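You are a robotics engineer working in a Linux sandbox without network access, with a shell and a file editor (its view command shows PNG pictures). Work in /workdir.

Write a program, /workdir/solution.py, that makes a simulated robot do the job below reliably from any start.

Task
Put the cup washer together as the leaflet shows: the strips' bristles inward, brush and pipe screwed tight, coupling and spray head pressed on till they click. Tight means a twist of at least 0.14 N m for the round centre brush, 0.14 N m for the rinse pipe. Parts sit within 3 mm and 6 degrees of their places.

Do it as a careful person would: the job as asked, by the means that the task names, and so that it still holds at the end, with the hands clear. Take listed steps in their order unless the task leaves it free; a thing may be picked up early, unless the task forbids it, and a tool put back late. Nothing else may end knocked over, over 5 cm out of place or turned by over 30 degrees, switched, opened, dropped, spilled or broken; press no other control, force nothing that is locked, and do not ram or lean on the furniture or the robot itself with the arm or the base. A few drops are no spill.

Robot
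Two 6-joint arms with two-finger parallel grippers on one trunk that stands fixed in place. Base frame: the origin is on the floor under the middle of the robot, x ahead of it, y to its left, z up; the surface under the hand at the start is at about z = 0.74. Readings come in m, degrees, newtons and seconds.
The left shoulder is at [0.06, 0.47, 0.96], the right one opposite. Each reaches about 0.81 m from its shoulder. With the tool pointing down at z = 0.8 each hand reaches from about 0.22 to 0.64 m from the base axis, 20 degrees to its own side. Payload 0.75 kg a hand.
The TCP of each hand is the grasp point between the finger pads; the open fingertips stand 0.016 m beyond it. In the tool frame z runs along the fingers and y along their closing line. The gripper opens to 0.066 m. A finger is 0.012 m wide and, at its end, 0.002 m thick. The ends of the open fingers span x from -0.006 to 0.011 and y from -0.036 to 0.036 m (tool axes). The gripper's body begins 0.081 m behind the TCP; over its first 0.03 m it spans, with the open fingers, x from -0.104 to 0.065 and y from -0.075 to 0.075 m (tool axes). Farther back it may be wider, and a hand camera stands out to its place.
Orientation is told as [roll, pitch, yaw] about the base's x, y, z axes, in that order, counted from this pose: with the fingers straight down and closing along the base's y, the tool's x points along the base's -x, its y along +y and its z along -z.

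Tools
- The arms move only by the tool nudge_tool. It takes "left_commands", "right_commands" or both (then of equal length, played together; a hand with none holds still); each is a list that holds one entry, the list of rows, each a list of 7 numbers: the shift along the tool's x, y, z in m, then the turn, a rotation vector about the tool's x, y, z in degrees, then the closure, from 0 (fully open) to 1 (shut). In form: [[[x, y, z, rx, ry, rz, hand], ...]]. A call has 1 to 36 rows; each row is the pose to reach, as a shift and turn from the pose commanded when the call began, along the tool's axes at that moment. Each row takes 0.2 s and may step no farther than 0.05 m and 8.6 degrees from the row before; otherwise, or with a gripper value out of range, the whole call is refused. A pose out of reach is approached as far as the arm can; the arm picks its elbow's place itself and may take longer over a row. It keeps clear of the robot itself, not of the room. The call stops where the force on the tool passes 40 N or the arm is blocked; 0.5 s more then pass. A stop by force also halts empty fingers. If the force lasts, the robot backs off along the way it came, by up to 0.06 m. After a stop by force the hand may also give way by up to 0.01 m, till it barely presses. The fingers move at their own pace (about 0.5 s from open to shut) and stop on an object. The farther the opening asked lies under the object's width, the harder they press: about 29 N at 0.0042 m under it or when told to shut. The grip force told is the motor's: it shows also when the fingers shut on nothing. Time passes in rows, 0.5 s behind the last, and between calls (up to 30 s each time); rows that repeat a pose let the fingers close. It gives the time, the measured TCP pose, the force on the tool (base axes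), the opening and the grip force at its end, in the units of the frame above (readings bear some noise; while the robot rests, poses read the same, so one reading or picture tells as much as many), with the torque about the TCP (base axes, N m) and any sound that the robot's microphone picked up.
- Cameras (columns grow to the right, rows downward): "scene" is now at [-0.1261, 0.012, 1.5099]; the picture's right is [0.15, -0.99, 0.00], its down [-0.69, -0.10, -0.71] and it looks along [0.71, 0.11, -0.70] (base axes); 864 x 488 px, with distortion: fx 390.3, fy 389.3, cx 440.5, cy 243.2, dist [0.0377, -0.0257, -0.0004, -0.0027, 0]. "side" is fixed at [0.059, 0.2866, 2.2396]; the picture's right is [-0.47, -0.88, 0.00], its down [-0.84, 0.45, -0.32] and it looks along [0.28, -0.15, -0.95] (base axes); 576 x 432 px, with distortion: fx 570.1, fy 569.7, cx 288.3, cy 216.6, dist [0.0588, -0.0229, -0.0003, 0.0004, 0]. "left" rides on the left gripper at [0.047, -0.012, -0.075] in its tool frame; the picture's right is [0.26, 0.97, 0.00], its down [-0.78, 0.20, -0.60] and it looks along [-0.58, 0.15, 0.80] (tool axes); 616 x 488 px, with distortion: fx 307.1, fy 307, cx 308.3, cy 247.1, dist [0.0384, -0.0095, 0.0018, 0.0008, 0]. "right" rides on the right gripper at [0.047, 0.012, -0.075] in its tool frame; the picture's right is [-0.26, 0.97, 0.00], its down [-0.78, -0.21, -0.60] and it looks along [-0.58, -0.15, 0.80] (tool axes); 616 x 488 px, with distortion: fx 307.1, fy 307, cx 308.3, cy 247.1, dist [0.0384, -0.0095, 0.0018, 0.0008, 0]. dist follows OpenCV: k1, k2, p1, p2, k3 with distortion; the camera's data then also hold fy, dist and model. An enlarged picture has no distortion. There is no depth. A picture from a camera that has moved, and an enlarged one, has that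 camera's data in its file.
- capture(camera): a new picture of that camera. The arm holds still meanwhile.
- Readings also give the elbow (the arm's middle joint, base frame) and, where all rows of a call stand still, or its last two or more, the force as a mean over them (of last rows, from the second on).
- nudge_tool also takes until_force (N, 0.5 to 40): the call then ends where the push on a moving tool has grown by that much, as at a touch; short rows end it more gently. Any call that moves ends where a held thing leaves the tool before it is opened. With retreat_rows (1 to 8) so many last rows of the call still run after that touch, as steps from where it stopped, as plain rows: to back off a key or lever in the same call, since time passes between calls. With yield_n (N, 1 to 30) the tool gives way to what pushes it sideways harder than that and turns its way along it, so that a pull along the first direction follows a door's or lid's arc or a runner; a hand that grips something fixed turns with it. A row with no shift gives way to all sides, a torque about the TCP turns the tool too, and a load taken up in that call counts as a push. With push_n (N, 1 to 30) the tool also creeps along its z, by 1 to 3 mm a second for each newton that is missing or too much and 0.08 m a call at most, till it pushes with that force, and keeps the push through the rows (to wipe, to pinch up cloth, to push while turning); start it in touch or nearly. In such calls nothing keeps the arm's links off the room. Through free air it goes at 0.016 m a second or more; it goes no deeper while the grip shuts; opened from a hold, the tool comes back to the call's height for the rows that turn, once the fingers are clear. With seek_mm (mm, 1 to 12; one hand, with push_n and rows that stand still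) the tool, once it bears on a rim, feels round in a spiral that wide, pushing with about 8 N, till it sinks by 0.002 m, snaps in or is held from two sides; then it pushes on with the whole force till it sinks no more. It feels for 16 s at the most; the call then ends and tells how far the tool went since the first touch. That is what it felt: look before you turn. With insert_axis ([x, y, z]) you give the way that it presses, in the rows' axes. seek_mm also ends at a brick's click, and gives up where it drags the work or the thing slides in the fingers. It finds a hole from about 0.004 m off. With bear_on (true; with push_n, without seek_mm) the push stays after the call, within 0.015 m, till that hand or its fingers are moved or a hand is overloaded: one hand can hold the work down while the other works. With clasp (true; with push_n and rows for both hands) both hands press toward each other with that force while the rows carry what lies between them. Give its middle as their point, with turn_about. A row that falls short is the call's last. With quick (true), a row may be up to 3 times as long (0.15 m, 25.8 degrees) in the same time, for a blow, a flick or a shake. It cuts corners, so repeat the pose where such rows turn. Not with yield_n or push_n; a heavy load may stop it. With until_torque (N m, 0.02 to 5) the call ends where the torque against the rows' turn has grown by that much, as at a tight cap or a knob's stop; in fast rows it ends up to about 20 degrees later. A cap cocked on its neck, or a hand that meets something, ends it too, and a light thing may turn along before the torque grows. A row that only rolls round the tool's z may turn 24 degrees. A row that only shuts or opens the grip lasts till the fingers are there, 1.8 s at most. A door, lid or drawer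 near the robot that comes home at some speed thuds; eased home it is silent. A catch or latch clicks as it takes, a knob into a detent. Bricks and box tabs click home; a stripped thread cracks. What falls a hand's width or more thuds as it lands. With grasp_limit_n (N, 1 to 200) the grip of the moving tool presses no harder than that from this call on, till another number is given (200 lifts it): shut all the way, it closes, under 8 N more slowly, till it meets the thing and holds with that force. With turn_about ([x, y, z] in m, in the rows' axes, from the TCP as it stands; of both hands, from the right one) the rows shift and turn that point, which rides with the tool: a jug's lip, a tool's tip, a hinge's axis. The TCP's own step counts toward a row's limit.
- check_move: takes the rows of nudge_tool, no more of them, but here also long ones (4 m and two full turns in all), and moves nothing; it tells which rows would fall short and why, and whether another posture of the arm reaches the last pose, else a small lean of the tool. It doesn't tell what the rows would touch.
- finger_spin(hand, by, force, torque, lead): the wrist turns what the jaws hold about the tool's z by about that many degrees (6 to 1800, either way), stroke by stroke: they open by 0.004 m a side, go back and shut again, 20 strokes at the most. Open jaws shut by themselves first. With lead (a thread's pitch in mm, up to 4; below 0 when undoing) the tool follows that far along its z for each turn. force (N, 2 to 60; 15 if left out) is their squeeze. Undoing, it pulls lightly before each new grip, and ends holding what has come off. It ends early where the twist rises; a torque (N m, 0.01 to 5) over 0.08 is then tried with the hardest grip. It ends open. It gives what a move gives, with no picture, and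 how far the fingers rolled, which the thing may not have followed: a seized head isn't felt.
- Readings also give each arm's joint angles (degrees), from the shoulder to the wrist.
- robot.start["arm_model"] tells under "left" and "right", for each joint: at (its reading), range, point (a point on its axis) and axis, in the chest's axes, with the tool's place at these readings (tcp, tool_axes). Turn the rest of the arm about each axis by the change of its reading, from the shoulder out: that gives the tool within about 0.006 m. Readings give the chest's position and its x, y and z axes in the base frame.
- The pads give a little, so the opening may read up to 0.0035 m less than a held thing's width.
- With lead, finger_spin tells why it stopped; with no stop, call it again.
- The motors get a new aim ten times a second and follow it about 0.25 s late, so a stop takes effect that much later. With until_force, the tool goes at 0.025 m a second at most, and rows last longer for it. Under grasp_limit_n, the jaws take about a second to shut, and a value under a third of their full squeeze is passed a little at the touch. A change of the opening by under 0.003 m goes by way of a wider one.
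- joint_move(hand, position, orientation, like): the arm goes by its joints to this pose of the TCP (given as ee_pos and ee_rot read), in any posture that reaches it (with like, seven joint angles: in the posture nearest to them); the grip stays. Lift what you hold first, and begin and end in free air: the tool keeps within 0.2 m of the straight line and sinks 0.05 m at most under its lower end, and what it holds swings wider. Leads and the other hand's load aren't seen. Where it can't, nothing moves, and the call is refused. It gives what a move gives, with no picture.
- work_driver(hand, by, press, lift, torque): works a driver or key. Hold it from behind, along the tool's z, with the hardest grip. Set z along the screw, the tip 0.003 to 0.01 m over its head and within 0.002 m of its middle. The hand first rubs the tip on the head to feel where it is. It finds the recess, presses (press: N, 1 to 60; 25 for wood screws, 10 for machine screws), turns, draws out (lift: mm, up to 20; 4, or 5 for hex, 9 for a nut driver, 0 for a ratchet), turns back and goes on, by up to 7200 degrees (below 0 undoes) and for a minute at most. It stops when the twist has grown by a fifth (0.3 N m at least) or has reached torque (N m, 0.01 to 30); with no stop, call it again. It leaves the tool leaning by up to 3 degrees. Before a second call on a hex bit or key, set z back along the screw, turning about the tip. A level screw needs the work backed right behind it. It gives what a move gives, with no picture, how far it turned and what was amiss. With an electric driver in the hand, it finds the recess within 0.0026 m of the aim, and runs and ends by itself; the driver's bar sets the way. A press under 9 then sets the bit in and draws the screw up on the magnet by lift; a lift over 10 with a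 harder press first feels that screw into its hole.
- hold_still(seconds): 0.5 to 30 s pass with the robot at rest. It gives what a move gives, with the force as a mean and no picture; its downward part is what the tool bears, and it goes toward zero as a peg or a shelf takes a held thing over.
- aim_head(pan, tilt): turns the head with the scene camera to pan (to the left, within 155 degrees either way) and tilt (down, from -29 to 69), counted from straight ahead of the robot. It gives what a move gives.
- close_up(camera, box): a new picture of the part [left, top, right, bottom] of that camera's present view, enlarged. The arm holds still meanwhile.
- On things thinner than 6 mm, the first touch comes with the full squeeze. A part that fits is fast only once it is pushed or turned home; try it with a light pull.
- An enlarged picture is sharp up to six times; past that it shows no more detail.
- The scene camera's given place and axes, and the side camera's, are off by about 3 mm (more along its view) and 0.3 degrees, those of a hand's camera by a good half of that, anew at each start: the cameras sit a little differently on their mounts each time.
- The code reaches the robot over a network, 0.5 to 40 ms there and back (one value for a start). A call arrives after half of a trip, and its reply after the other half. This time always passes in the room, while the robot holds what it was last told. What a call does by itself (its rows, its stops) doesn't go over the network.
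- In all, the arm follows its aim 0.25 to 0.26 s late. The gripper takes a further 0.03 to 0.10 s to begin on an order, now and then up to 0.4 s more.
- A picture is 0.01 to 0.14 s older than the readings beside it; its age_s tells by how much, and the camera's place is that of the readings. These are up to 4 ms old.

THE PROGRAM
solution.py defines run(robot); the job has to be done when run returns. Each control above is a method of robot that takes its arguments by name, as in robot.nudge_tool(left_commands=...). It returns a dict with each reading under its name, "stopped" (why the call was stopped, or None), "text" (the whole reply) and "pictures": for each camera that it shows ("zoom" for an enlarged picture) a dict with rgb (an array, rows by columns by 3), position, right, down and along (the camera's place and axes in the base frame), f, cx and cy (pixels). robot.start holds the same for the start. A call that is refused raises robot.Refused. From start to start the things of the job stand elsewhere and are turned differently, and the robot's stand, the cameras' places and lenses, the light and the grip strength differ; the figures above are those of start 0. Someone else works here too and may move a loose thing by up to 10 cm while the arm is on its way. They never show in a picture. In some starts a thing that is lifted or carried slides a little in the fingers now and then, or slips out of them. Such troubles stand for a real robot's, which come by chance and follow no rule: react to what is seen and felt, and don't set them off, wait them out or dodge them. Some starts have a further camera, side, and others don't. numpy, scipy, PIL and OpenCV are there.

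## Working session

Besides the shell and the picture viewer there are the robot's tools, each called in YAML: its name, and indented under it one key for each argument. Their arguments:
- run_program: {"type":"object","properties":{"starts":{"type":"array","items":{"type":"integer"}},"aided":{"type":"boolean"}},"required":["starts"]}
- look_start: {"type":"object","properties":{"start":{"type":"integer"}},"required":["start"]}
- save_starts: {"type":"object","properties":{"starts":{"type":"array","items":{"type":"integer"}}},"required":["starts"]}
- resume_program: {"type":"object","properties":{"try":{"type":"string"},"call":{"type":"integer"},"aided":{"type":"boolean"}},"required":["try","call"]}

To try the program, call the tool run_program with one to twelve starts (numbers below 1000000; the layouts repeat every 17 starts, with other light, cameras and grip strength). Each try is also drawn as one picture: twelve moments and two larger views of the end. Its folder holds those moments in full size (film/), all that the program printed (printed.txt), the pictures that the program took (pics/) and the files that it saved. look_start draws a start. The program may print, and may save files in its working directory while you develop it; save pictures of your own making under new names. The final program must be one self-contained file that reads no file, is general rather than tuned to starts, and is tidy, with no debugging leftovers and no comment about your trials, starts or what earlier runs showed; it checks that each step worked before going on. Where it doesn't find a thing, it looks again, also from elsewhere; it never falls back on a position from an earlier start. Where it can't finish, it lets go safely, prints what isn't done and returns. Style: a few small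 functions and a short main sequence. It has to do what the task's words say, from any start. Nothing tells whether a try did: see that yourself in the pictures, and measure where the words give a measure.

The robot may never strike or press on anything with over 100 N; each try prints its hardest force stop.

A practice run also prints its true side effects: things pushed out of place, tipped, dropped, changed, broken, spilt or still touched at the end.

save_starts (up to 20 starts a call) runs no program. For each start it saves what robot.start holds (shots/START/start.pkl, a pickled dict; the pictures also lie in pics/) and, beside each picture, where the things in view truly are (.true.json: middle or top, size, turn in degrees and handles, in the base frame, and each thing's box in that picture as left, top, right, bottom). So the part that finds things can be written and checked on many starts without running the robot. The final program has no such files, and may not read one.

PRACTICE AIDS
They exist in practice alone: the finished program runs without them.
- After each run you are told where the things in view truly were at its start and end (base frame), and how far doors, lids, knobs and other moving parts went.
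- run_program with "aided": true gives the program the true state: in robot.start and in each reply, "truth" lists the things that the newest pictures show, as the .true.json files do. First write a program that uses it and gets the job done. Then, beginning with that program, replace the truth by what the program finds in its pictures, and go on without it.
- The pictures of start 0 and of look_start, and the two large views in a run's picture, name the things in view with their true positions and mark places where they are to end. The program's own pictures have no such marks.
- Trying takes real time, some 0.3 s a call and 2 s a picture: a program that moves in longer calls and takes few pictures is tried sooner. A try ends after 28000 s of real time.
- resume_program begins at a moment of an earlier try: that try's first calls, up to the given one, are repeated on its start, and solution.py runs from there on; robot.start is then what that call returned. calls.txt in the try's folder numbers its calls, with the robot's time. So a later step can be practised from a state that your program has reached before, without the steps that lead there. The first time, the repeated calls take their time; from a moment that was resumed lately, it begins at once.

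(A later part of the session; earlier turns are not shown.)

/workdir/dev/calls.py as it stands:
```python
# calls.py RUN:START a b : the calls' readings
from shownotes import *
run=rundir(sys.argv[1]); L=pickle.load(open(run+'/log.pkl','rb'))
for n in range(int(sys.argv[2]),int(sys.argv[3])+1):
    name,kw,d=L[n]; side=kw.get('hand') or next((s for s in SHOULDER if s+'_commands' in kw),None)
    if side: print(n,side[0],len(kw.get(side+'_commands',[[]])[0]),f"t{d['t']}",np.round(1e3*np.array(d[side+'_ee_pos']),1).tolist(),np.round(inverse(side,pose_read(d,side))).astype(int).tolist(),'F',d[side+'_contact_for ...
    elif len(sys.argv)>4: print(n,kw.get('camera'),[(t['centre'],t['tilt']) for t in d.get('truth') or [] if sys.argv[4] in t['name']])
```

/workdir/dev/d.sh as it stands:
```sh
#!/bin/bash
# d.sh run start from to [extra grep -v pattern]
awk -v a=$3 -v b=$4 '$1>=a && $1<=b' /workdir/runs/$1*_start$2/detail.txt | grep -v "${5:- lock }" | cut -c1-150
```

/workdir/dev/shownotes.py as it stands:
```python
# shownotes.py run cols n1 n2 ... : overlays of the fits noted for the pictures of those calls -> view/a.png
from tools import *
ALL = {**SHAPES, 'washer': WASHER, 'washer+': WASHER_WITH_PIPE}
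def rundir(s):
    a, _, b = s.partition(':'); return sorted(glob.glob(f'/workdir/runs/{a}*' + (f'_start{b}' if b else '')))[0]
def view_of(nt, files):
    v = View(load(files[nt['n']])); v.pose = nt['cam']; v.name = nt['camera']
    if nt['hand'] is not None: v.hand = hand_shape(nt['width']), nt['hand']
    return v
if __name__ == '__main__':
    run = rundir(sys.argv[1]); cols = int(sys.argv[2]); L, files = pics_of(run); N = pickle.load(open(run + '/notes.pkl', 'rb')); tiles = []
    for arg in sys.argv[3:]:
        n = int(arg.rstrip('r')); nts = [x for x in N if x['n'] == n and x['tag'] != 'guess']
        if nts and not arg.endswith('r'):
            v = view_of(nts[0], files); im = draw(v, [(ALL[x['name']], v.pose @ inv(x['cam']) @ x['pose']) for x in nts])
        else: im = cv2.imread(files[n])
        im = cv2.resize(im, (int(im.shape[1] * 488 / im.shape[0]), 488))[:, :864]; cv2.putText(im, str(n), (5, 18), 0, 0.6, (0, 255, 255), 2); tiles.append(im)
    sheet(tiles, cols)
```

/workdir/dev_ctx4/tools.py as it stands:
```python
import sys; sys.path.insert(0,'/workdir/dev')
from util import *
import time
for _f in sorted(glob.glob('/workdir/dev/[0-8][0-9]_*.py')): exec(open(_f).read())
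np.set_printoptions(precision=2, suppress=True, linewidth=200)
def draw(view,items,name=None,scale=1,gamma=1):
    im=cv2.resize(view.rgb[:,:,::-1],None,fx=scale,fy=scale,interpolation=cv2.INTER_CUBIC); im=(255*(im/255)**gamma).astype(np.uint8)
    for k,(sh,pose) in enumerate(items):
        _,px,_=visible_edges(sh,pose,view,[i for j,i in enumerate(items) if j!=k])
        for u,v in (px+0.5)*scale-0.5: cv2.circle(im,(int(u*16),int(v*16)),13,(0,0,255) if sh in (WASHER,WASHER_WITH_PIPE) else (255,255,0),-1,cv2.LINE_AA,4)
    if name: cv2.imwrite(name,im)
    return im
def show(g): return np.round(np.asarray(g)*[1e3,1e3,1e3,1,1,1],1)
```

View /workdir/view/a.png

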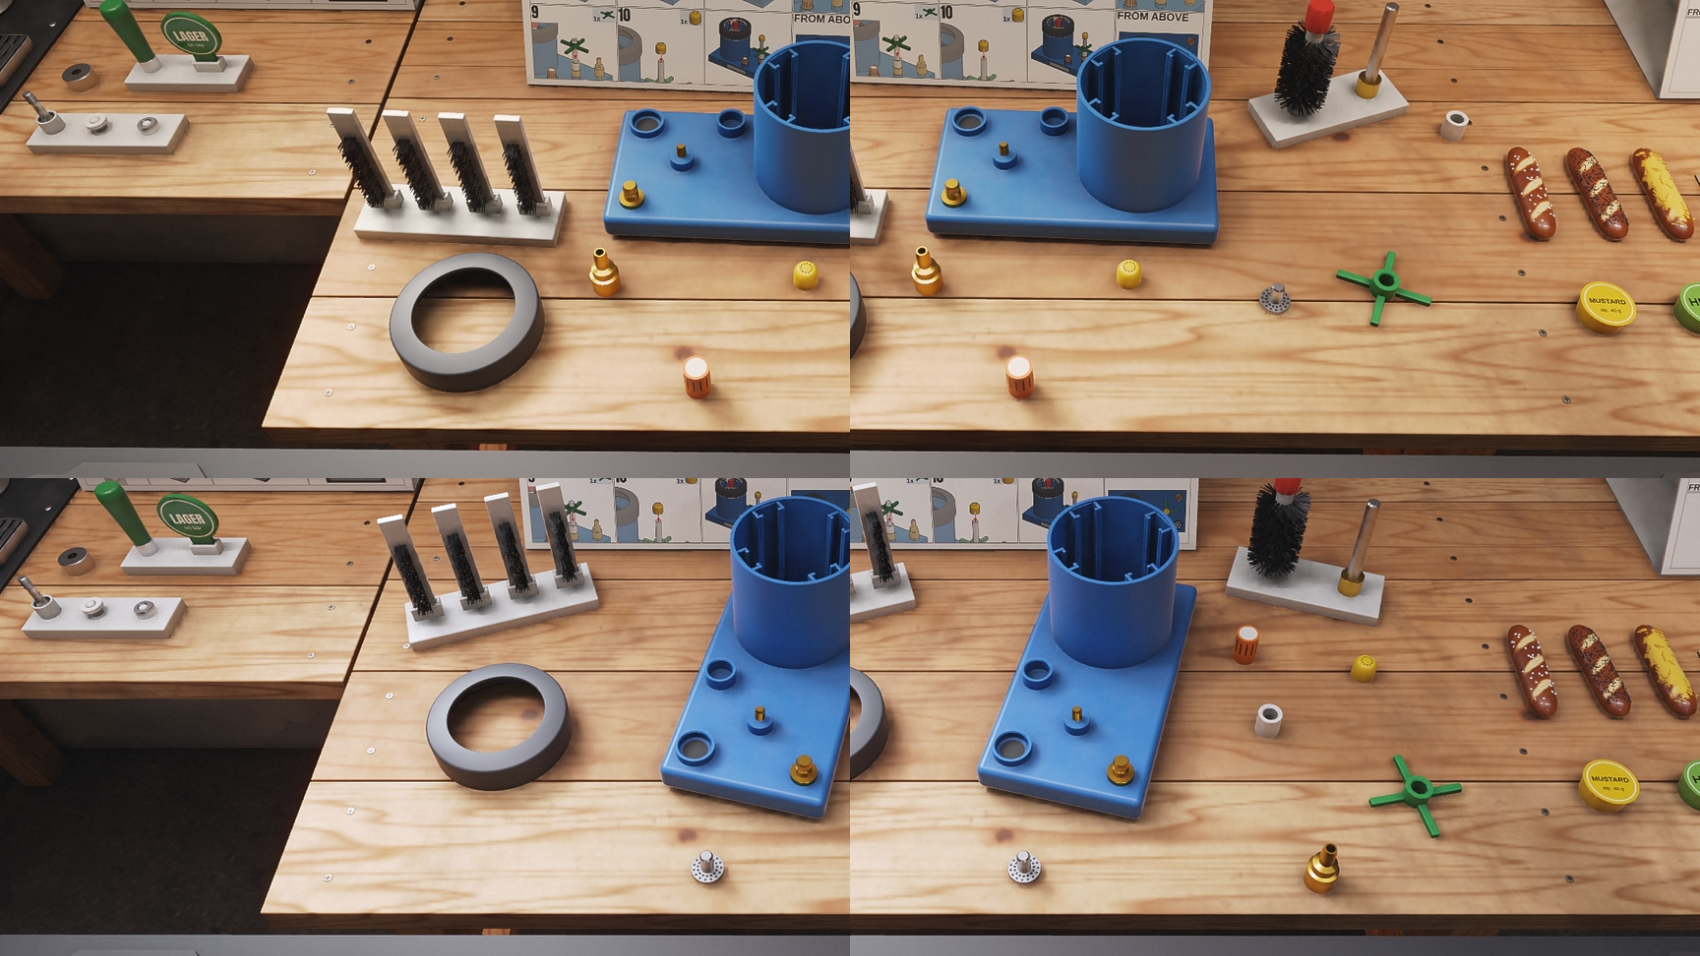

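```bash
cd /workdir && for s in 52 66; do echo == $s; grep -n "STEP\|PRINT\|HEARD" runs/019_start$s/detail.txt | cut -c1-110 | head -40 | tr '\n' ';'; echo; done; grep -h " hold strip" runs/019*/detail.txt runs/018*/detail.txt | cut -c1-80
```

```text
== 52
5:14 t23 STEP cage;35:51 t103 STEP sieve;67:88 t165 STEP coupling;90:116 t209 HEARD heard: snap;92:122 t224 STEP brush;145:229 t448 STEP strip;196:289 t542 STEP strip;237:332 t608 STEP strip;269:366 t658 HEARD heard: thud, thud;277:372 t671 STEP strip;322:424 t744 STEP ring;358:466 t804 STEP pipe;404:560 t1002 STEP sleeve;436:601 t1074 STEP rest;468:640 t1136 STEP head;490:667 t1173 HEARD heard: snap;492:673 t1186 PRINT The cup washer is put together.;
== 66
5:14 t23 STEP cage;12:26 t70 HEARD heard: thud;14:27 t71 PRINT Trouble: stopped in row 1 (left hand): the held thing left the tool; the commanded pose is now;16:38 t87 STEP cage;34:72 t162 PRINT Trouble: stopped in row 7 (right hand): the arm was blocked; the commanded pose is now the me;37:83 t176 STEP cage;53:109 t227 PRINT Trouble: the fingers do not get round the cage;55:120 t241 STEP cage;87:156 t315 STEP sieve;120:196 t380 STEP coupling;145:229 t436 HEARD heard: snap;147:235 t450 STEP brush;188:319 t626 STEP strip;227:360 t678 PRINT Trouble: the strip does not sit in its place;229:371 t695 STEP strip;232:372 t695 PRINT Trouble: no hand can bring the strip to its seat;234:381 t704 STEP strip;237:382 t704 PRINT Trouble: no hand can bring the strip to its seat;239:391 t722 STEP strip;242:392 t722 PRINT Trouble: no hand can bring the strip to its seat;244:401 t734 STEP strip;247:402 t734 PRINT Trouble: no hand can bring the strip to its seat;248:408 t748 PRINT Not done: strip, strip, strip, strip, ring, pipe, sleeve, rest, head;
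244 t475 hold strip left 20 0.006
290 t542 hold strip left 30 0.006
333 t608 hold strip left 35 0.024
373 t671 hold strip left 20 0.024
282 t558 hold strip left 15 0.024
328 t621 hold strip left 5 0.024
373 t688 hold strip left 5 0.006
415 t753 hold strip left 5 0.024
320 t626 hold strip left 35 0.024
273 t527 hold strip left 5 0.006
328 t606 hold strip left 10 0.006
375 t675 hold strip left 20 0.024
420 t739 hold strip left 5 0.006
```

```bash
cd /workdir && dev/d.sh 019 52 333 372 xxxx; echo; dev/d.sh 019 66 320 372 xxxx
```

```text
333 t608 lock s washer 0.87
333 t608 hold strip left 35 0.024
335 t616 spot l strip 0.71 [1 1.2 0.8 0.3 -1.3 8]
339 t620 spot l strip 0.79 [4.6 0.1 0.4 -0 -2 0.3]
342 t625 took left strip 0.0226 0.024
347 t638 held l strip 0.74 [4.7 0.5 1.9 0.8 -2.9 -0]
347 t638 lock l washer 0.69
348 t638 lock r washer 0.82
348 t638 refine r strip 0.29 [-3.7 0.6 -3.1 -0.3 -0.9 -0.6]
349 t638 lock s washer 0.89
349 t638 refine s strip 0.57 [-0.6 -1.7 -9.2 -0.1 0.2 0.3]
349 t638 = [1 -0.8 140] lean [-2.4 0.6] yaw -0
353 t644 held l strip 0.71 [1 1.7 1 0 -0.3 0]
353 t644 lock l washer 0.72
354 t644 lock r washer 0.84
354 t644 refine r strip 0.26 [-2.3 0.7 -6.6 -0.4 -1 -0.7]
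355 t644 lock s washer 0.87
355 t644 refine s strip 0.70 [-0.3 -1.8 -5 -0.3 0.2 0.7]
355 t644 = [-0.8 -1 121] lean [0.3 0.5] yaw 1
357 t648 entered [0.3 0.5 -8.3 0.5 0.1 0]
358 t648 held l strip 0.70 [0.3 1.9 0.9 0.4 -0.1 -0.8]
358 t648 lock l washer 0.74
359 t648 lock r washer 0.81
359 t648 refine r strip 0.28 [-2 1.2 -20.3 -0.4 -0.8 -0.8]
360 t648 lock s washer 0.81
360 t648 refine s strip 0.72 [-0 -1.9 0.1 -0.3 0.1 0.8]
360 t648 = [1.3 1.5 111] lean [-0.2 -0.5] yaw -0
361 t651 slid 110 8 0 0.5
362 t652 slid 109 3 3 -0.3
363 t654 slid 110 3 6 0.1
364 t655 slid 109 3 9 0.2
366 t658 HEARD heard: thud, thud
368 t660 lock l washer 0.79
368 t660 refine l strip 0.85 [-2.4 0.1 -1.8 -0.1 0.5 -0.9]
369 t660 lock r washer 0.84
369 t660 refine r strip 0.28 [-0.1 0 -3.7 0.1 0 -0.1]
370 t660 lock s washer 0.86
370 t660 refine s strip 0.35 [-0.1 0.1 -3.6 0 0 -0.1]
370 t660 inspected [-2 1.3 -1.8] lean [0.5 -0.2] yaw -1 0.75
372 t671 STEP strip

320 t626 lock s washer 0.88
320 t626 hold strip left 35 0.024
322 t631 spot l strip 0.66 [16.1 -4.7 0 -0.4 -0.9 -18.4]
325 t634 spot l strip 0.75 [2.8 0.1 0.8 0.3 -1.6 -1.8]
329 t640 took left strip 0.0228 0.024
334 t655 held l strip 0.87 [-0.6 1.9 -0.1 0.4 -0.5 -0.1]
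334 t655 lock l washer 0.93
335 t655 lock r washer 0.00
336 t655 lock s washer 0.86
336 t655 refine s strip 0.88 [1.8 1.8 0.8 0.8 -0.8 0.1]
336 t655 = [-4.2 -3.7 146] lean [2.1 -0.4] yaw -0
340 t659 held l strip 0.88 [-0.1 0.8 -0.7 0.3 0.1 -0.1]
340 t659 lock l washer 0.92
341 t659 lock r washer 0.86
341 t659 refine r strip 0.91 [-0.2 0.9 -0.1 -0.1 0.1 0.5]
342 t659 lock s washer 0.86
342 t659 refine s strip 0.82 [0.4 -1.1 0.2 -0 0 0]
342 t659 = [-0.6 -1.8 122] lean [0.1 0.5] yaw 0
346 t666 entered [0 0.3 -6.1 0.3 -0 0]
347 t666 held l strip 0.89 [-0.3 0.3 -0.1 0.2 -0.1 -0.3]
347 t666 lock l washer 0.91
348 t666 lock r washer 0.88
348 t666 refine r strip 0.75 [-0.2 0.2 -0.2 -0.3 0.2 0.4]
349 t666 lock s washer 0.86
349 t666 refine s strip 0.82 [0.1 -1 0.1 -0.1 0.1 0.2]
349 t666 = [-0.1 -0.1 112] lean [0 0.1] yaw 0
350 t668 slid 112 8 0 8.7
351 t669 slid 103 17.3 0 2.7
352 t671 slid 101 5.4 3 -0.2
353 t672 slid 101 3 6 0.1
354 t673 slid 101 3 9 0.3
358 t678 lock l washer 0.67
358 t678 refine l strip 0.00 [0 -0 0 0 0 0]
359 t678 lock r washer 0.79
359 t678 refine r strip 0.47 [9.8 -0.4 -9.8 1.8 -12.1 -1.2]
360 t678 lock s washer 0.80
360 t678 refine s strip 0.41 [1.3 0.8 1.8 2.3 0.2 -0.8]
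360 t678 inspected [-5.9 9.4 -8] lean [9.2 -8.4] yaw -1 6.54
360 t678 PRINT Trouble: the strip does not sit in its place
369 t695 lock s washer 0.82
371 t695 STEP strip
372 t695 lock s washer 0.82
372 t695 plan 3.29 [] 1 []
372 t695 PRINT Trouble: no hand can bring the strip to its seat
```

```bash
cd /workdir && export OMP_NUM_THREADS=1 && python3 dev/shownotes.py 019:66 3 347r 348 349r 358r 359r 360r && python3 dev/calls.py 019:66 344 357 "brush strip" | cut -c1-260
```

```text
344 l 6 t663.0 [374.8, 163.3, 1042.1] [-27, 14, 84, -41, 86, 96] F [0.2, 0.0, -0.4] w 0.0228 32.9 
345 l 4 t664.4 [373.8, 164.0, 1040.1] [-27, 14, 85, -41, 86, 97] F [-2.9, 0.9, -1.0] w 0.0228 33.1 
346 l 4 t665.7 [373.8, 163.6, 1036.4] [-27, 14, 85, -41, 86, 97] F [-0.2, 0.2, -0.5] w 0.0228 33.2 
347 left [([0.661, 0.379, 0.826], 2), ([0.655, 0.327, 0.826], 2), ([0.649, 0.276, 0.826], 2), ([0.376, 0.168, 0.955], 0)]
348 right [([0.661, 0.379, 0.826], 2), ([0.655, 0.327, 0.826], 2), ([0.649, 0.276, 0.826], 2), ([0.376, 0.168, 0.955], 0)]
349 scene [([0.661, 0.379, 0.826], 2), ([0.655, 0.327, 0.826], 2), ([0.649, 0.276, 0.826], 2), ([0.376, 0.168, 0.955], 0)]
350 l 5 t667.7 [374.4, 162.8, 1027.8] [-27, 15, 86, -41, 85, 98] F [0.2, -0.3, -0.5] w 0.0228 32.7 
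351 l 6 t669.4 [373.0, 157.8, 1025.4] [-27, 14, 88, -43, 83, 99] F [-2.0, 0.4, 10.8] w 0.0229 32.6 
352 l 4 t670.7 [372.5, 155.9, 1025.4] [-28, 15, 87, -42, 83, 98] F [-0.5, -1.1, 6.2] w 0.0229 33.2 
353 l 4 t672.0 [372.2, 156.1, 1025.3] [-28, 15, 87, -42, 83, 98] F [-0.7, -1.2, 5.9] w 0.0229 32.6 
354 l 4 t673.4 [371.9, 155.5, 1024.9] [-28, 15, 86, -41, 83, 98] F [-1.5, -1.5, 9.1] w 0.0228 32.9 
355 l 4 t674.7 [371.6, 155.5, 1025.2] [-28, 15, 86, -41, 83, 98] F [-2.2, -0.1, -1.5] w 0.0228 32.8 
356 l 3 t676.0 [372.1, 155.4, 1025.2] [-28, 15, 86, -41, 83, 98] F [-0.6, -0.4, 0.0] w 0.0318 0.0 
357 l 6 t677.8 [372.8, 156.1, 1050.9] [-28, 14, 82, -41, 87, 95] F [0.4, 0.4, -1.0] w 0.0318 0.0 
```

View /workdir/view/a.png

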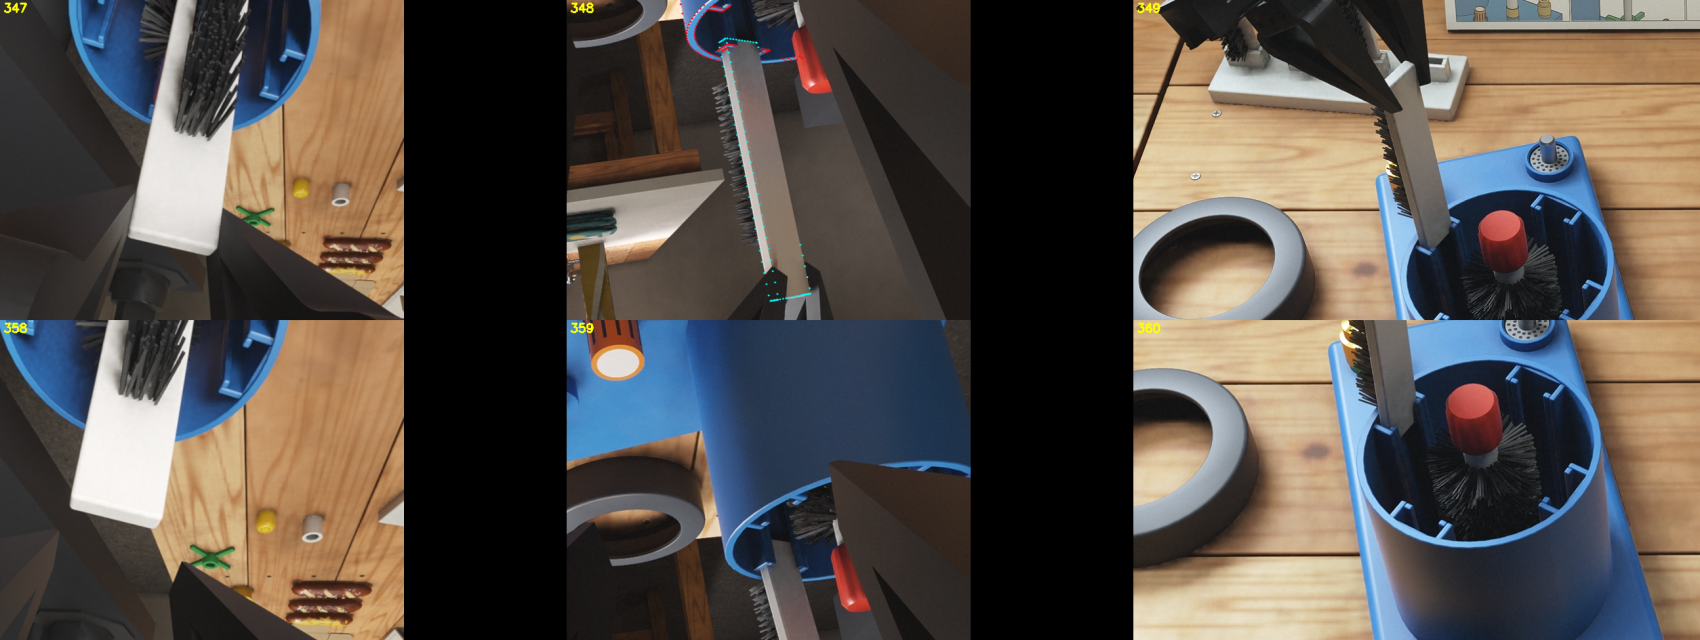

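```bash
cd /workdir && export OMP_NUM_THREADS=1 && python3 dev/shownotes.py 019:52 3 339 353 354 355 358 359 360 368 370 && python3 dev/calls.py 019:52 347 362 "brush strip" | cut -c1-260 | grep -v "^3[0-9]* l "
```

```text
347 left [([0.614, 0.34, 0.826], 2), ([0.416, 0.078, 0.844], 1), ([0.354, 0.094, 0.844], 0), ([0.319, 0.022, 0.991], 1)]
348 right [([0.614, 0.34, 0.826], 2), ([0.416, 0.078, 0.844], 1), ([0.354, 0.094, 0.844], 0), ([0.319, 0.022, 0.991], 1)]
349 scene [([0.614, 0.34, 0.826], 2), ([0.416, 0.078, 0.844], 1), ([0.354, 0.094, 0.844], 0), ([0.319, 0.022, 0.991], 1)]
353 left [([0.614, 0.34, 0.826], 2), ([0.416, 0.078, 0.844], 1), ([0.354, 0.094, 0.844], 0), ([0.32, 0.022, 0.976], 4)]
354 right [([0.614, 0.34, 0.826], 2), ([0.416, 0.078, 0.844], 1), ([0.354, 0.094, 0.844], 0), ([0.32, 0.022, 0.976], 4)]
355 scene [([0.614, 0.34, 0.826], 2), ([0.416, 0.078, 0.844], 1), ([0.354, 0.094, 0.844], 0), ([0.32, 0.022, 0.976], 4)]
358 left [([0.614, 0.34, 0.826], 2), ([0.416, 0.078, 0.844], 1), ([0.354, 0.094, 0.844], 0), ([0.32, 0.024, 0.965], 4)]
359 right [([0.614, 0.34, 0.826], 2), ([0.416, 0.078, 0.844], 1), ([0.354, 0.094, 0.844], 0), ([0.32, 0.024, 0.965], 4)]
360 scene [([0.614, 0.34, 0.826], 2), ([0.416, 0.078, 0.844], 1), ([0.354, 0.094, 0.844], 0), ([0.32, 0.024, 0.965], 4)]
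```

View /workdir/view/a.png

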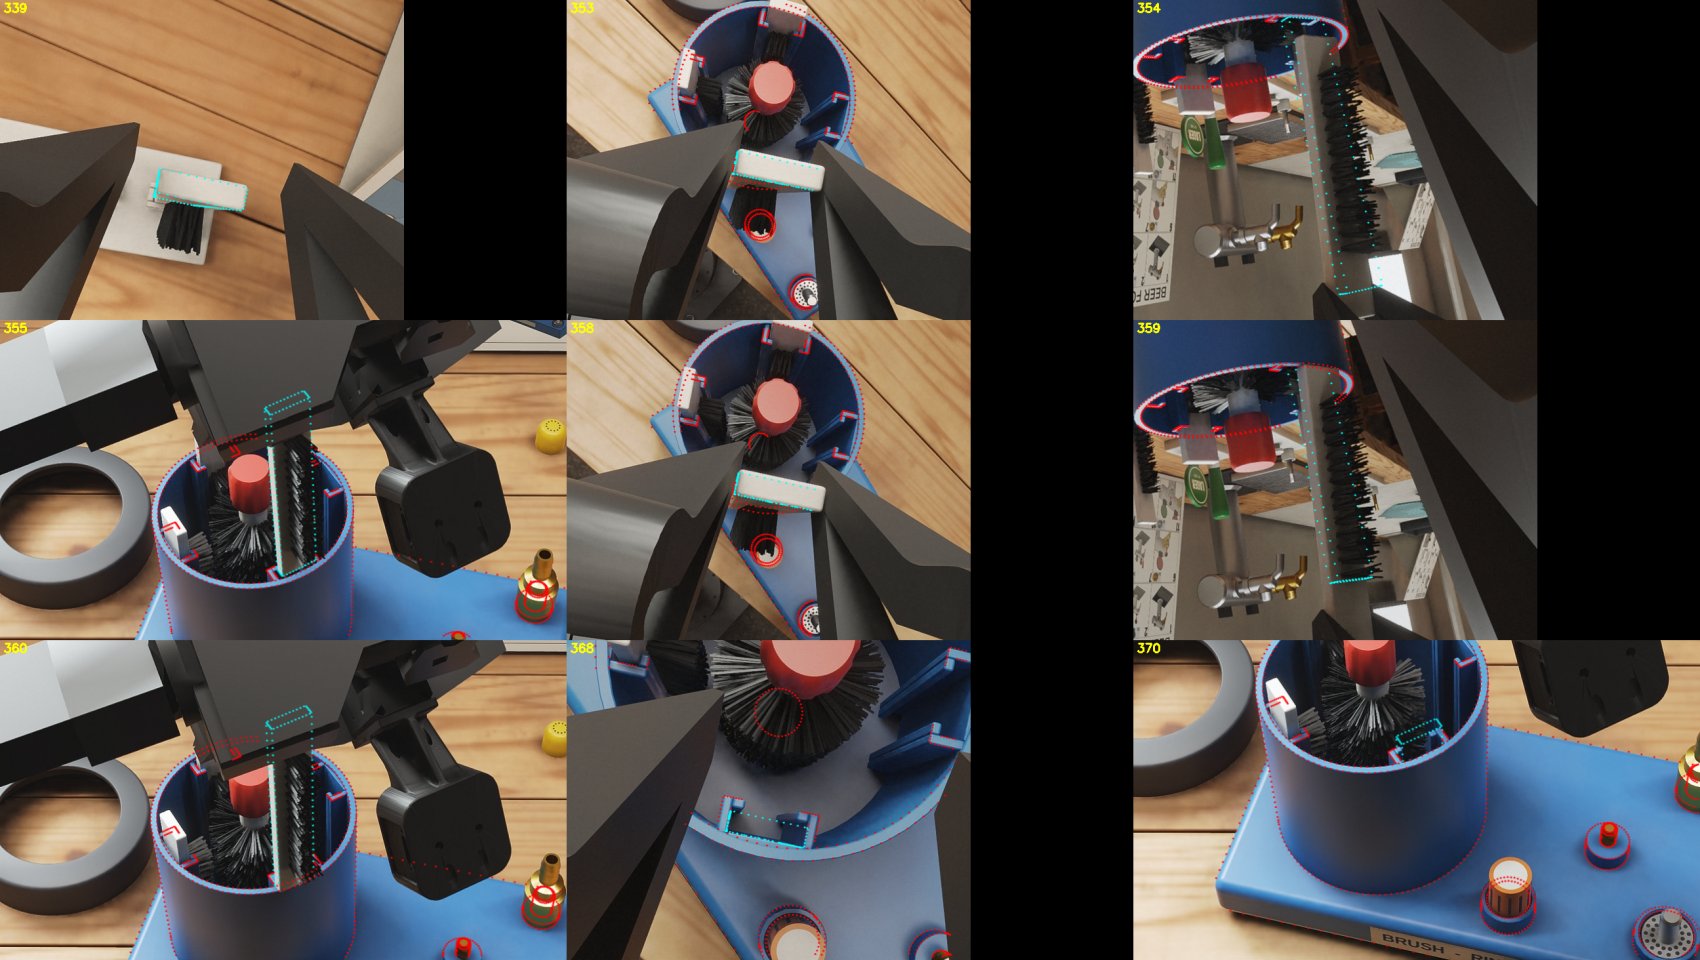

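```bash
cd /workdir
grep -n "STEP\|PRINT\|HEARD" runs/019_start60/detail.txt | cut -c1-110 | head -12; dev/d.sh 019 60 88 150 | head -60
```

```text
5:14 t24 STEP cage
64:108 t219 STEP sieve
95:146 t284 STEP coupling
111:176 t345 PRINT Trouble: the fingers do not get round the coupling
113:187 t358 STEP coupling
118:196 t374 HEARD heard: snap
120:201 t385 STEP brush
161:281 t558 STEP strip
204:327 t621 STEP strip
247:372 t688 STEP strip
288:414 t753 STEP strip
329:457 t818 STEP ring
91 t191 held l cage 0.74 [1 0.5 -0.9 -0.4 -0.1 0.1]
92 t191 refine r cage 0.92 [-0.8 -0.2 1.2 0.1 0.1 0]
93 t191 refine s cage 0.00 [0 0 0 0 0 0]
93 t191 = [0.3 0.4 17.3] lean [-0.3 0] yaw 135
97 t198 entered [-0.7 1.5 -7.1 0.2 0.3 0.2]
98 t199 slid 4.9 4.9 0 3.5
99 t200 slid 1.4 1.4 0 0.4
103 t205 refine l cage 0.75 [-0.2 0.4 -0.4 -1.2 0.7 0]
104 t205 refine r cage 0.81 [-0.2 -0.2 0.3 -0.1 -0 0]
105 t205 refine s cage 0.00 [0 0 -0 0 0 0]
105 t205 inspected [-0.2 0.5 -0] lean [1.4 0.5] yaw -0 0.3
108 t219 STEP sieve
109 t219 hold sieve right 0 0.012
111 t227 spot r sieve 0.83 [-1.1 1.6 -1.5 0.1 -0.1 -0]
113 t228 spot r sieve 0.83 [-0.1 0.1 -0.5 0.1 -0.1 0]
116 t233 took right sieve 0.0104 0.012
121 t248 held r sieve 0.70 [-0.9 0.4 -0.1 0.1 0.2 0]
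122 t248 refine l sieve 0.65 [1.2 0.4 1 -0.3 0.7 0.7]
123 t248 refine s sieve 0.85 [0.1 0.3 0.3 -0.1 0 -0]
123 t248 = [-0.3 -0.1 38.7] lean [-0.1 1] yaw 1
126 t253 held r sieve 0.61 [-1.1 -0.1 0.2 0.1 0 0]
127 t253 refine l sieve 0.62 [0.8 0.3 0.4 -0.4 0.1 -0]
128 t253 refine s sieve 0.54 [0.3 -0.3 -0 -0.1 -0 0]
128 t253 = [-0.4 -0.9 12.8] lean [-0.1 -0.4] yaw -1
134 t264 entered [-0.4 -0 -6.6 0.2 -0.2 0.2]
135 t265 slid 1.4 1.4 0 -0.1
136 t266 slid 1.5 1.5 3 0.3
137 t268 slid 1.2 1.2 6 0.2
141 t272 refine r sieve 0.77 [-0.3 0.1 1.7 -0.4 -0.7 0]
142 t272 refine l sieve 0.49 [0.3 0.2 -0.8 -0 0.1 -0]
143 t272 refine s sieve 0.68 [0.3 -0.3 0 -0 -0 -0]
143 t272 inspected [0 0.3 0.9] lean [-0.4 -0.7] yaw -0 0.31
146 t284 STEP coupling
147 t284 hold coupling right 0 0.028
149 t292 spot r coupling 0.77 [-0.6 -4.1 -0.1 0 -0.1 -0]
```

```bash
cd /workdir && dev/d.sh 019 66 14 125; echo; dev/d.sh 019 53 100 330 | grep -v "refine\|held\|slid" | head -50
```

```text
14 t23 STEP cage
15 t23 plan 1.8 ['socket', 'nipple'] 10 ['coupling', 'ring']
15 t23 aside coupling left [0.292 0.284]
17 t50 spot l coupling 0.75 [0.7 1.1 1.7 -0.1 0 -0]
20 t53 spot l coupling 0.76 [-0.3 -0.6 0.7 -0.1 0 -0]
23 t58 took left coupling 0.0269 0.028
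26 t70 HEARD heard: thud
27 t71 STOPPED stopped in row 1 (left hand): the held thing left the tool; the commanded pose is now the measured one
27 t71 PRINT Trouble: stopped in row 1 (left hand): the held thing left the tool; the commanded pose is now the measured one
38 t87 STEP cage
39 t87 plan 1.92 ['socket', 'boss', 'socket'] 8 ['ring']
39 t87 aside ring left [0.436 0.356]
41 t106 spot l ring 0.94 [-0.6 -2.3 0.2 -0 -0 0]
43 t108 spot l ring 0.89 [0.1 0 -0 0 -0 -0]
46 t112 took left ring 0.0192 0.021
51 t124 slid 8.3 8 0 4.9
52 t125 slid 3.4 3.4 0 0.1
53 t126 slid 3.3 3 3 -0.1
54 t128 slid 3.4 3 6 0
55 t129 slid 3.4 3 9 0
60 t140 plan 1.75 ['socket', 'boss', 'socket'] 8 []
70 t159 took right socket 0.0318 0.031
71 t160 dragged [13.7 -13.2 -0.6 0.1 -0.5 -1.6] [-5.68 5.64 0] 0.0318
72 t162 STOPPED stopped in row 7 (right hand): the arm was blocked; the commanded pose is now the measured one
72 t162 PRINT Trouble: stopped in row 7 (right hand): the arm was blocked; the commanded pose is now the measured one
81 t176 surprise [-14.8 31.3 -0.4 0 0.1 -1.1]
83 t176 STEP cage
84 t176 plan 1.55 ['boss', 'nipple'] 7 []
91 t193 took left boss 0.0256 0.0256
92 t195 dragged [5.2 6 -0.2 -0 -0.2 0.8] [-5.66 5.65 0] 0.0257
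93 t196 dragged [6.4 5.6 -0.1 -0 -0.4 0.5] [-6.96 4.15 0] 0.0257
94 t198 dragged [4.7 3.9 -0 0.1 -0.2 0.3] [-8.55 2.76 0] 0.0257
95 t200 dragged [1.4 2.1 0.1 0.1 -0.1 0.1] [-9.72 1.79 0] 0.0256
96 t202 dragged [-0.1 0.3 -0 0.3 0 -0.1] [-10.1 1.27 0] 0.0256
102 t213 towed [2.8 -1.9 -0 0 0 0.7]
102 t213 hold cage left 20 0.024
104 t221 spot l cage 0.71 [1.1 -3.6 2 -0.1 -0 -0]
106 t222 spot l cage 0.72 [-0.5 0.4 0.9 -0.1 -0 0]
109 t227 PRINT Trouble: the fingers do not get round the cage
120 t241 STEP cage
121 t241 hold cage left 20 0.024
123 t258 spot l cage 0.72 [-0 -0 -0.1 -0.1 -0 -0]
125 t260 spot l cage 0.72 [-0.1 -0.2 0.3 -0.1 -0 -0]

103 t227 took left nipple 0.0254 0.0142
103 t227 PRINT Trouble: the fingers missed the nipple
123 t274 STEP cage
124 t274 plan 1.99 ['nipple', 'boss', 'boss', 'nipple'] 18 []
130 t289 took left nipple 0.0143 0.0142
131 t291 dragged [5.5 5.5 0.8 0.1 -0.6 0.4] [8 -0.0395 0] 0.0143
132 t293 dragged [5.5 8 0.4 0.3 -0.4 0.7] [6.63 -1.42 0] 0.0143
138 t304 towed [5.1 9.1 -0 0 0 -0]
138 t304 plan 1.9 ['boss', 'boss', 'boss'] 16 []
138 t304 plan 2.21 ['nipple', 'boss', 'nipple', 'boss', 'boss', 'nipple'] 19 []
145 t321 took left nipple 0.0147 0.0142
146 t322 dragged [5.6 7.4 -0.4 0.1 -0.1 0.7] [-6.9 -4.04 0] 0.0147
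147 t324 dragged [1.9 5.4 -0.4 0.4 0.5 0.7] [-8.31 -5.9 0] 0.0147
153 t334 towed [-0.3 5 0 0 0 -1.1]
153 t334 plan 2.19 ['boss', 'nipple', 'boss', 'nipple', 'nipple'] 23 []
153 t334 plan 2.23 ['nipple', 'boss', 'nipple', 'boss', 'boss', 'nipple'] 19 []
160 t350 took left nipple 0.0147 0.0142
161 t352 dragged [6.7 8.5 -0 0.1 -0.3 1] [3.98 -6.94 0] 0.0146
167 t363 towed [2.1 8.9 -0 0 0 -1.4]
167 t363 plan 2.11 ['boss', 'nipple', 'boss', 'boss', 'nipple'] 20 ['cage']
167 t363 aside cage left [0.328 0.152]
169 t372 spot l cage 0.69 [1 -0.1 -1.2 -0 -0.1 0]
171 t374 spot l cage 0.68 [0.2 -0.1 -0 0 -0.1 0]
175 t380 took left cage 0.0221 0.024
186 t403 plan 1.99 ['boss', 'nipple', 'boss', 'boss', 'nipple'] 20 []
186 t403 plan 2.19 ['nipple', 'boss', 'nipple', 'boss', 'boss', 'boss'] 21 []
193 t419 took left nipple 0.0147 0.0142
194 t421 dragged [2.4 1.4 0.1 0.1 -0.1 0.3] [-2.07 -7.73 0] 0.0147
200 t432 towed [0.6 1.4 -0 0 0 -0.7]
200 t432 plan 2.14 ['boss', 'nipple', 'nipple', 'boss', 'boss', 'boss'] 20 []
200 t432 plan 2.24 ['nipple', 'nipple', 'boss', 'nipple', 'boss', 'boss', 'nipple', 'nipple'] 22 []
206 t445 took left nipple 0.0143 0.0142
207 t446 dragged [6.1 6.8 -0.1 0.2 -0.3 0.4] [-6.91 -4.04 0] 0.0144
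208 t448 dragged [2.9 4.4 -0.1 0 0.2 0.3] [-8.44 -5.73 0] 0.0144
214 t459 towed [0.5 4 0 0 0 -1.3]
214 t459 plan 2.21 ['nipple', 'boss', 'nipple', 'boss', 'boss', 'nipple', 'nipple'] 21 []
222 t474 took left nipple 0.0143 0.0142
223 t476 dragged [-3.1 -7.5 0.2 -0.3 -0.1 -0.4] [0.00177 8 4.43e-14] 0.0143
224 t478 dragged [-1.7 -2.6 0.1 -0 0.1 -0.6] [0.765 9.86 4.43e-14] 0.0143
230 t488 towed [-1.8 -2.6 0 0 0 -0.3]
230 t488 plan 2.1 ['boss', 'nipple', 'boss', 'nipple', 'boss', 'boss'] 22 []
230 t488 plan 2.05 ['nipple', 'nipple', 'nipple', 'boss', 'boss', 'nipple'] 20 []
240 t508 took left nipple 0.0253 0.0142
240 t508 PRINT Trouble: the fingers missed the nipple
251 t522 STEP cage
252 t522 plan 2.74 ['boss', 'nipple', 'boss'] 11 ['coupling']
252 t522 aside coupling left [0.376 0.068]
254 t534 spot l coupling 0.69 [-0.4 0.3 -0.7 0 -0 -0]
257 t537 spot l coupling 0.69 [0 0 -0.3 0 0 0]
260 t543 took left coupling 0.0266 0.028
```

```bash
cd /workdir && dev/d.sh 019 60 14 90 | grep -v "slid\|dragged"; python3 dev/calls.py 019:60 20 40 | cut -c1-150 | grep " [lr] "; python3 dev/calls.py 019:66 23 28 | cut -c1-150;  python3 dev/calls.py 019:66 68 73 | cut -c1-150
```

```text
14 t24 STEP cage
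15 t24 plan 0.39 ['socket'] 4 ['sieve', 'coupling']
15 t24 aside sieve left [0.256 0.008]
17 t49 spot l sieve 0.79 [-0.8 -0.4 -0 -0 -0.1 -0]
19 t51 spot l sieve 0.70 [0.7 -1 0.2 -0 -0.1 -0]
22 t56 took left sieve 0.0104 0.012
38 t86 plan 0.28 ['socket'] 4 ['coupling']
38 t86 aside coupling left [0.256 -0.052]
40 t92 spot l coupling 0.77 [1.5 -1.8 -0.3 -0.1 -0.1 0]
42 t94 spot l coupling 0.78 [-0.6 -0.3 0.5 -0.1 -0 0]
45 t99 took left coupling 0.0272 0.028
59 t129 plan 0.16 ['socket'] 4 []
65 t141 took right socket 0.0308 0.031
74 t158 towed [3.7 -0.2 0 0 0 -0.2]
74 t158 hold cage left 30 0.024
76 t165 spot l cage 0.68 [0.1 -5.5 2 -0 -0 0]
78 t167 spot l cage 0.67 [0.2 -0.2 0.3 -0 -0.1 0]
80 t170 took left cage 0.0224 0.024
85 t185 held l cage 0.72 [-1.7 2 0.2 0.8 1.1 -0.5]
86 t185 refine r cage 0.94 [-1.1 -0.4 1 0.5 -0.3 0.3]
87 t185 refine s cage 0.00 [0 -0 0 0 0 0]
87 t185 = [-4.5 -2 34.4] lean [1.2 1.4] yaw 134
20 l 5 t53.0 [295.3, 22.4, 761.6] [-63, 46, 77, 1, 58, -48] F [-0.8, 0.7, 0.4] w 0.028 0.0 
21 l 4 t54.4 [295.4, 24.3, 761.2] [-63, 46, 77, 2, 58, -48] F [-0.6, 0.6, 1.4] w 0.028 0.0 
22 l 3 t55.7 [295.1, 23.4, 761.1] [-63, 46, 77, 2, 58, -48] F [0.3, -0.1, 0.5] w 0.0104 33.0 
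23 l 5 t57.2 [295.0, 23.4, 773.7] [-63, 45, 77, 2, 59, -48] F [0.1, -0.5, -1.0] w 0.0104 33.0 
24 l 12 t60.1 [296.8, 21.7, 978.9] [-63, 33, 58, 2, 91, -48] F [-0.3, 0.7, -1.1] w 0.0104 33.2 
25 l 13 t63.3 [259.3, 10.5, 792.5] [-67, 42, 78, 2, 61, -67] F [0.3, -2.0, -0.5] w 0.0104 32.8 
26 l 6 t65.0 [257.6, 14.4, 767.7] [-67, 44, 79, 1, 58, -67] F [-0.9, 2.4, -0.5] w 0.0104 32.6 
27 l 4 t66.3 [258.5, 12.8, 767.2] [-67, 45, 79, 1, 58, -67] F [-1.7, 2.3, 0.4] w 0.0104 33.3 
28 l 4 t67.6 [259.5, 12.6, 767.2] [-67, 45, 79, 2, 58, -67] F [0.3, 0.4, -0.4] w 0.0104 33.4 
29 l 5 t69.1 [259.8, 12.0, 761.0] [-67, 45, 79, 2, 57, -67] F [0.4, -1.2, -0.8] w 0.0104 32.5 
30 l 4 t70.5 [259.5, 12.8, 761.0] [-67, 45, 79, 2, 57, -67] F [-0.4, 1.9, 0.2] w 0.0104 33.1 
31 l 4 t71.8 [259.6, 12.4, 761.0] [-67, 45, 79, 2, 57, -68] F [-0.4, 2.1, 2.1] w 0.0104 32.9 
32 l 4 t73.1 [259.6, 12.3, 760.9] [-67, 45, 79, 2, 57, -67] F [-0.6, 1.0, 7.2] w 0.0104 33.0 
33 l 4 t74.4 [259.8, 12.3, 760.7] [-67, 45, 79, 2, 57, -68] F [0.4, 0.6, 10.9] w 0.0104 32.6 
34 l 4 t75.7 [259.8, 12.2, 760.8] [-67, 45, 79, 1, 57, -67] F [-0.7, 0.0, 0.6] w 0.0104 32.8 
35 l 3 t77.1 [259.8, 12.1, 760.9] [-67, 45, 79, 1, 57, -67] F [0.1, 0.4, 0.1] w 0.0204 0.0 
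36 l 6 t78.8 [259.4, 13.5, 783.6] [-67, 43, 78, 2, 61, -67] F [0.1, 0.0, -1.2] w 0.0204 0.1 
37 l 10 t81.3 [260.9, 10.7, 953.5] [-67, 32, 64, 1, 86, -67] F [0.7, -2.4, 0.4] w 0.0204 0.1 
38 l 21 t86.1 [275.8, 555.4, 1080.2] [20, -23, 109, 2, 95, 0] F [0.2, -0.4, 0.1] w 0.0204 0.1 
39 l 23 t92.2 [295.9, 182.7, 828.1] [-57, 20, 112, 14, 53, -110] F [-0.2, 0.7, -0.2] w 0.0444 0.1 
23 l 3 t57.9 [302.6, 142.1, 760.8] [-57, 32, 106, 11, 44, -99] F [0.4, -0.4, 0.6] w 0.0269 32.7 
24 l 5 t59.4 [301.5, 142.8, 773.4] [-57, 30, 106, 10, 46, -98] F [-0.8, 0.9, -1.3] w 0.0269 33.4 
25 l 12 t62.4 [299.8, 139.6, 980.4] [-57, 11, 91, 6, 79, -90] F [1.6, -0.7, -1.1] w 0.0269 33.2 
26 l 36 t70.1 [287.2, 278.8, 889.4] [-34, 4, 121, -10, 64, 150] F [0.0, -1.0, 0.9] w 0.0 26.0 
27 l 7 t70.8 [285.9, 280.5, 884.4] [-34, 4, 121, -10, 64, 150] F [0.7, -0.2, -0.6] w 0.0 25.7 stopped in row 1 (left hand): the held thing left the to
28 l 4 t72.2 [286.2, 280.5, 885.1] [-34, 4, 121, -10, 64, 150] F [0.6, 0.6, -0.6] w 0.0 26.3 
68 r 4 t155.9 [513.7, 9.8, 796.4] [38, 60, 51, 40, 48, -69] F [0.6, -0.2, 0.1] w 0.047 0.0 
69 r 4 t157.2 [513.0, 9.1, 794.2] [38, 60, 51, 40, 48, -69] F [-1.4, -1.1, 0.0] w 0.047 0.0 
70 r 3 t158.6 [513.3, 9.0, 794.2] [38, 60, 51, 40, 48, -69] F [0.0, 0.1, 2.2] w 0.0318 33.1 
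71 r 7 t160.5 [512.7, 9.9, 793.6] [39, 59, 54, 40, 45, -68] F [7.2, -8.8, 0.4] w 0.0318 33.0 
72 r 9 t162.4 [496.3, 28.1, 793.5] [41, 58, 55, 40, 42, -65] F [0.6, 2.6, -0.5] w 0.0318 33.1 stopped in row 7 (right hand): the arm was blocked; the 
73 l 4 t163.7 [279.6, 540.9, 1083.5] [21, -23, 109, -4, 96, 0] F [-0.2, 0.3, -0.6] w 0.0291 0.1 
```

```bash
cd /workdir && for d in runs/018* runs/019*; do echo $d $(tail -1 $d/detail.txt) pics $(ls $d/pics/*.png | wc -l) $(stat -c %y $d/solution.py | cut -c12-19) $(stat -c %y $d/log.pkl | cut -c12-19) $(stat -c %y $d/film.png | cut -c12-19) $(ls -t $d/pics/*.png | sed -n '1p;$p' | xargs stat -c %y | cut -c12-19); done; dev/d.sh 019 53 330 900 | grep -v "refine\|held\|slid\|dragged\|spot" | cut -c1-130 | head -50; du -sh runs; df -h /workdir | tail -1
```

```text
runs/018_start38 701 t1292 END cpu 174 pics 179 15:03:17 15:31:31 00:00:00 00:00:00 00:00:00
runs/019_start52 673 t1186 END cpu 95 pics 192 15:45:34 16:21:31 00:00:00 00:00:00 00:00:00
runs/019_start53 573 t1044 END cpu 135 pics 139 15:45:35 16:14:09 00:00:00 00:00:00 00:00:00
runs/019_start58 233 t422 END cpu 74 pics 77 15:45:35 15:57:58 00:00:00 00:00:00 00:00:00
runs/019_start60 721 t1302 END cpu 105 pics 199 15:45:34 16:24:57 00:00:00 00:00:00 00:00:00
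runs/019_start66 408 t748 END cpu 117 pics 114 15:46:22 16:08:36 00:00:00 00:00:00 00:00:00
334 t687 towed [-0.7 -2.2 -0 0 0 -0.8]
334 t687 plan 2.24 ['nipple'] 3 []
341 t701 took left nipple 0.0147 0.0142
349 t716 towed [-1.3 -5.2 -0 0 0 0.8]
349 t716 hold cage left 30 0.024
356 t730 took left cage 0.0221 0.024
363 t746 = [0.3 -4 40.7] lean [1.1 1.3] yaw -165
369 t751 = [0 0.1 18.2] lean [-0.2 -0.2] yaw -165
372 t757 entered [-0.1 0.6 -4.5 -0 0 0.1]
379 t763 inspected [0.1 0.8 -0.1] lean [2.1 0] yaw -0 0.43
382 t775 STEP sieve
383 t775 hold sieve left 10 0.012
390 t790 took left sieve 0.0104 0.012
397 t807 = [0.2 -1.1 36.3] lean [0.8 0.2] yaw -135
403 t812 = [-0.7 0.6 12.5] lean [-0.5 -0.3] yaw -135
410 t822 entered [-0.3 0.4 -2.8 -0.3 -0.1 0.2]
418 t833 entered [0.8 0.4 -1.8 -0.4 -0.4 0]
426 t845 entered [1.6 -0.9 0.3 -0.3 -0.2 0.1]
430 t846 = [-0.7 -0.8 12.4] lean [2.4 2.4] yaw -135
436 t851 = [-0.4 0 14.6] lean [0.1 0.3] yaw -135
443 t862 entered [-0.2 0.6 -6.6 -0.1 0.1 0.2]
451 t869 inspected [0.6 0.6 0.7] lean [-1 -0.5] yaw -0 0.33
454 t881 STEP coupling
455 t881 hold coupling left 0 0.028
462 t895 took left coupling 0.0266 0.028
469 t912 = [2.6 -1.6 40.9] lean [-0 -0.2] yaw 120
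475 t918 = [-0.7 -0.7 22.5] lean [0.2 -0] yaw 120
481 t928 entered [0.6 -0.5 -8.2 0.2 0.2 0]
483 t930 HEARD heard: snap
483 t930 pressed 8 [0.5 0.1 -1.3 0 -0 0] True
489 t948 STEP brush
490 t948 plan 3.45 [] 1 []
490 t948 hold brush right 40 0.026
497 t960 took right brush 0.0248 0.026
504 t972 = [0.2 0.7 137] lean [-1 0.5] yaw -60
508 t975 = [1 1.1 115] lean [0.2 -0.2] yaw -60
518 t991 entered [-0.6 -0.6 -9.9 0.2 0.6 -0.3]
524 t995 inspected [0.6 0.2 0.4] lean [-0.2 -0.2] yaw -0 0.18
527 t1007 PRINT Trouble: the brush is out of reach for screwing
536 t1013 STEP brush
537 t1013 PRINT Trouble: the brush is out of reach for screwing
546 t1021 STEP brush
547 t1021 PRINT Trouble: the brush is out of reach for screwing
556 t1028 STEP brush
557 t1028 PRINT Trouble: the brush is out of reach for screwing
566 t1036 STEP brush
567 t1036 PRINT Trouble: the brush is out of reach for screwing
573 t1044 PRINT Not done: brush, strip, strip, strip, strip, ring, pipe, sleeve, rest, head
573 t1044 END cpu 135
877M	runs
/dev/vda        252G  2.4G   79G   3% /
```

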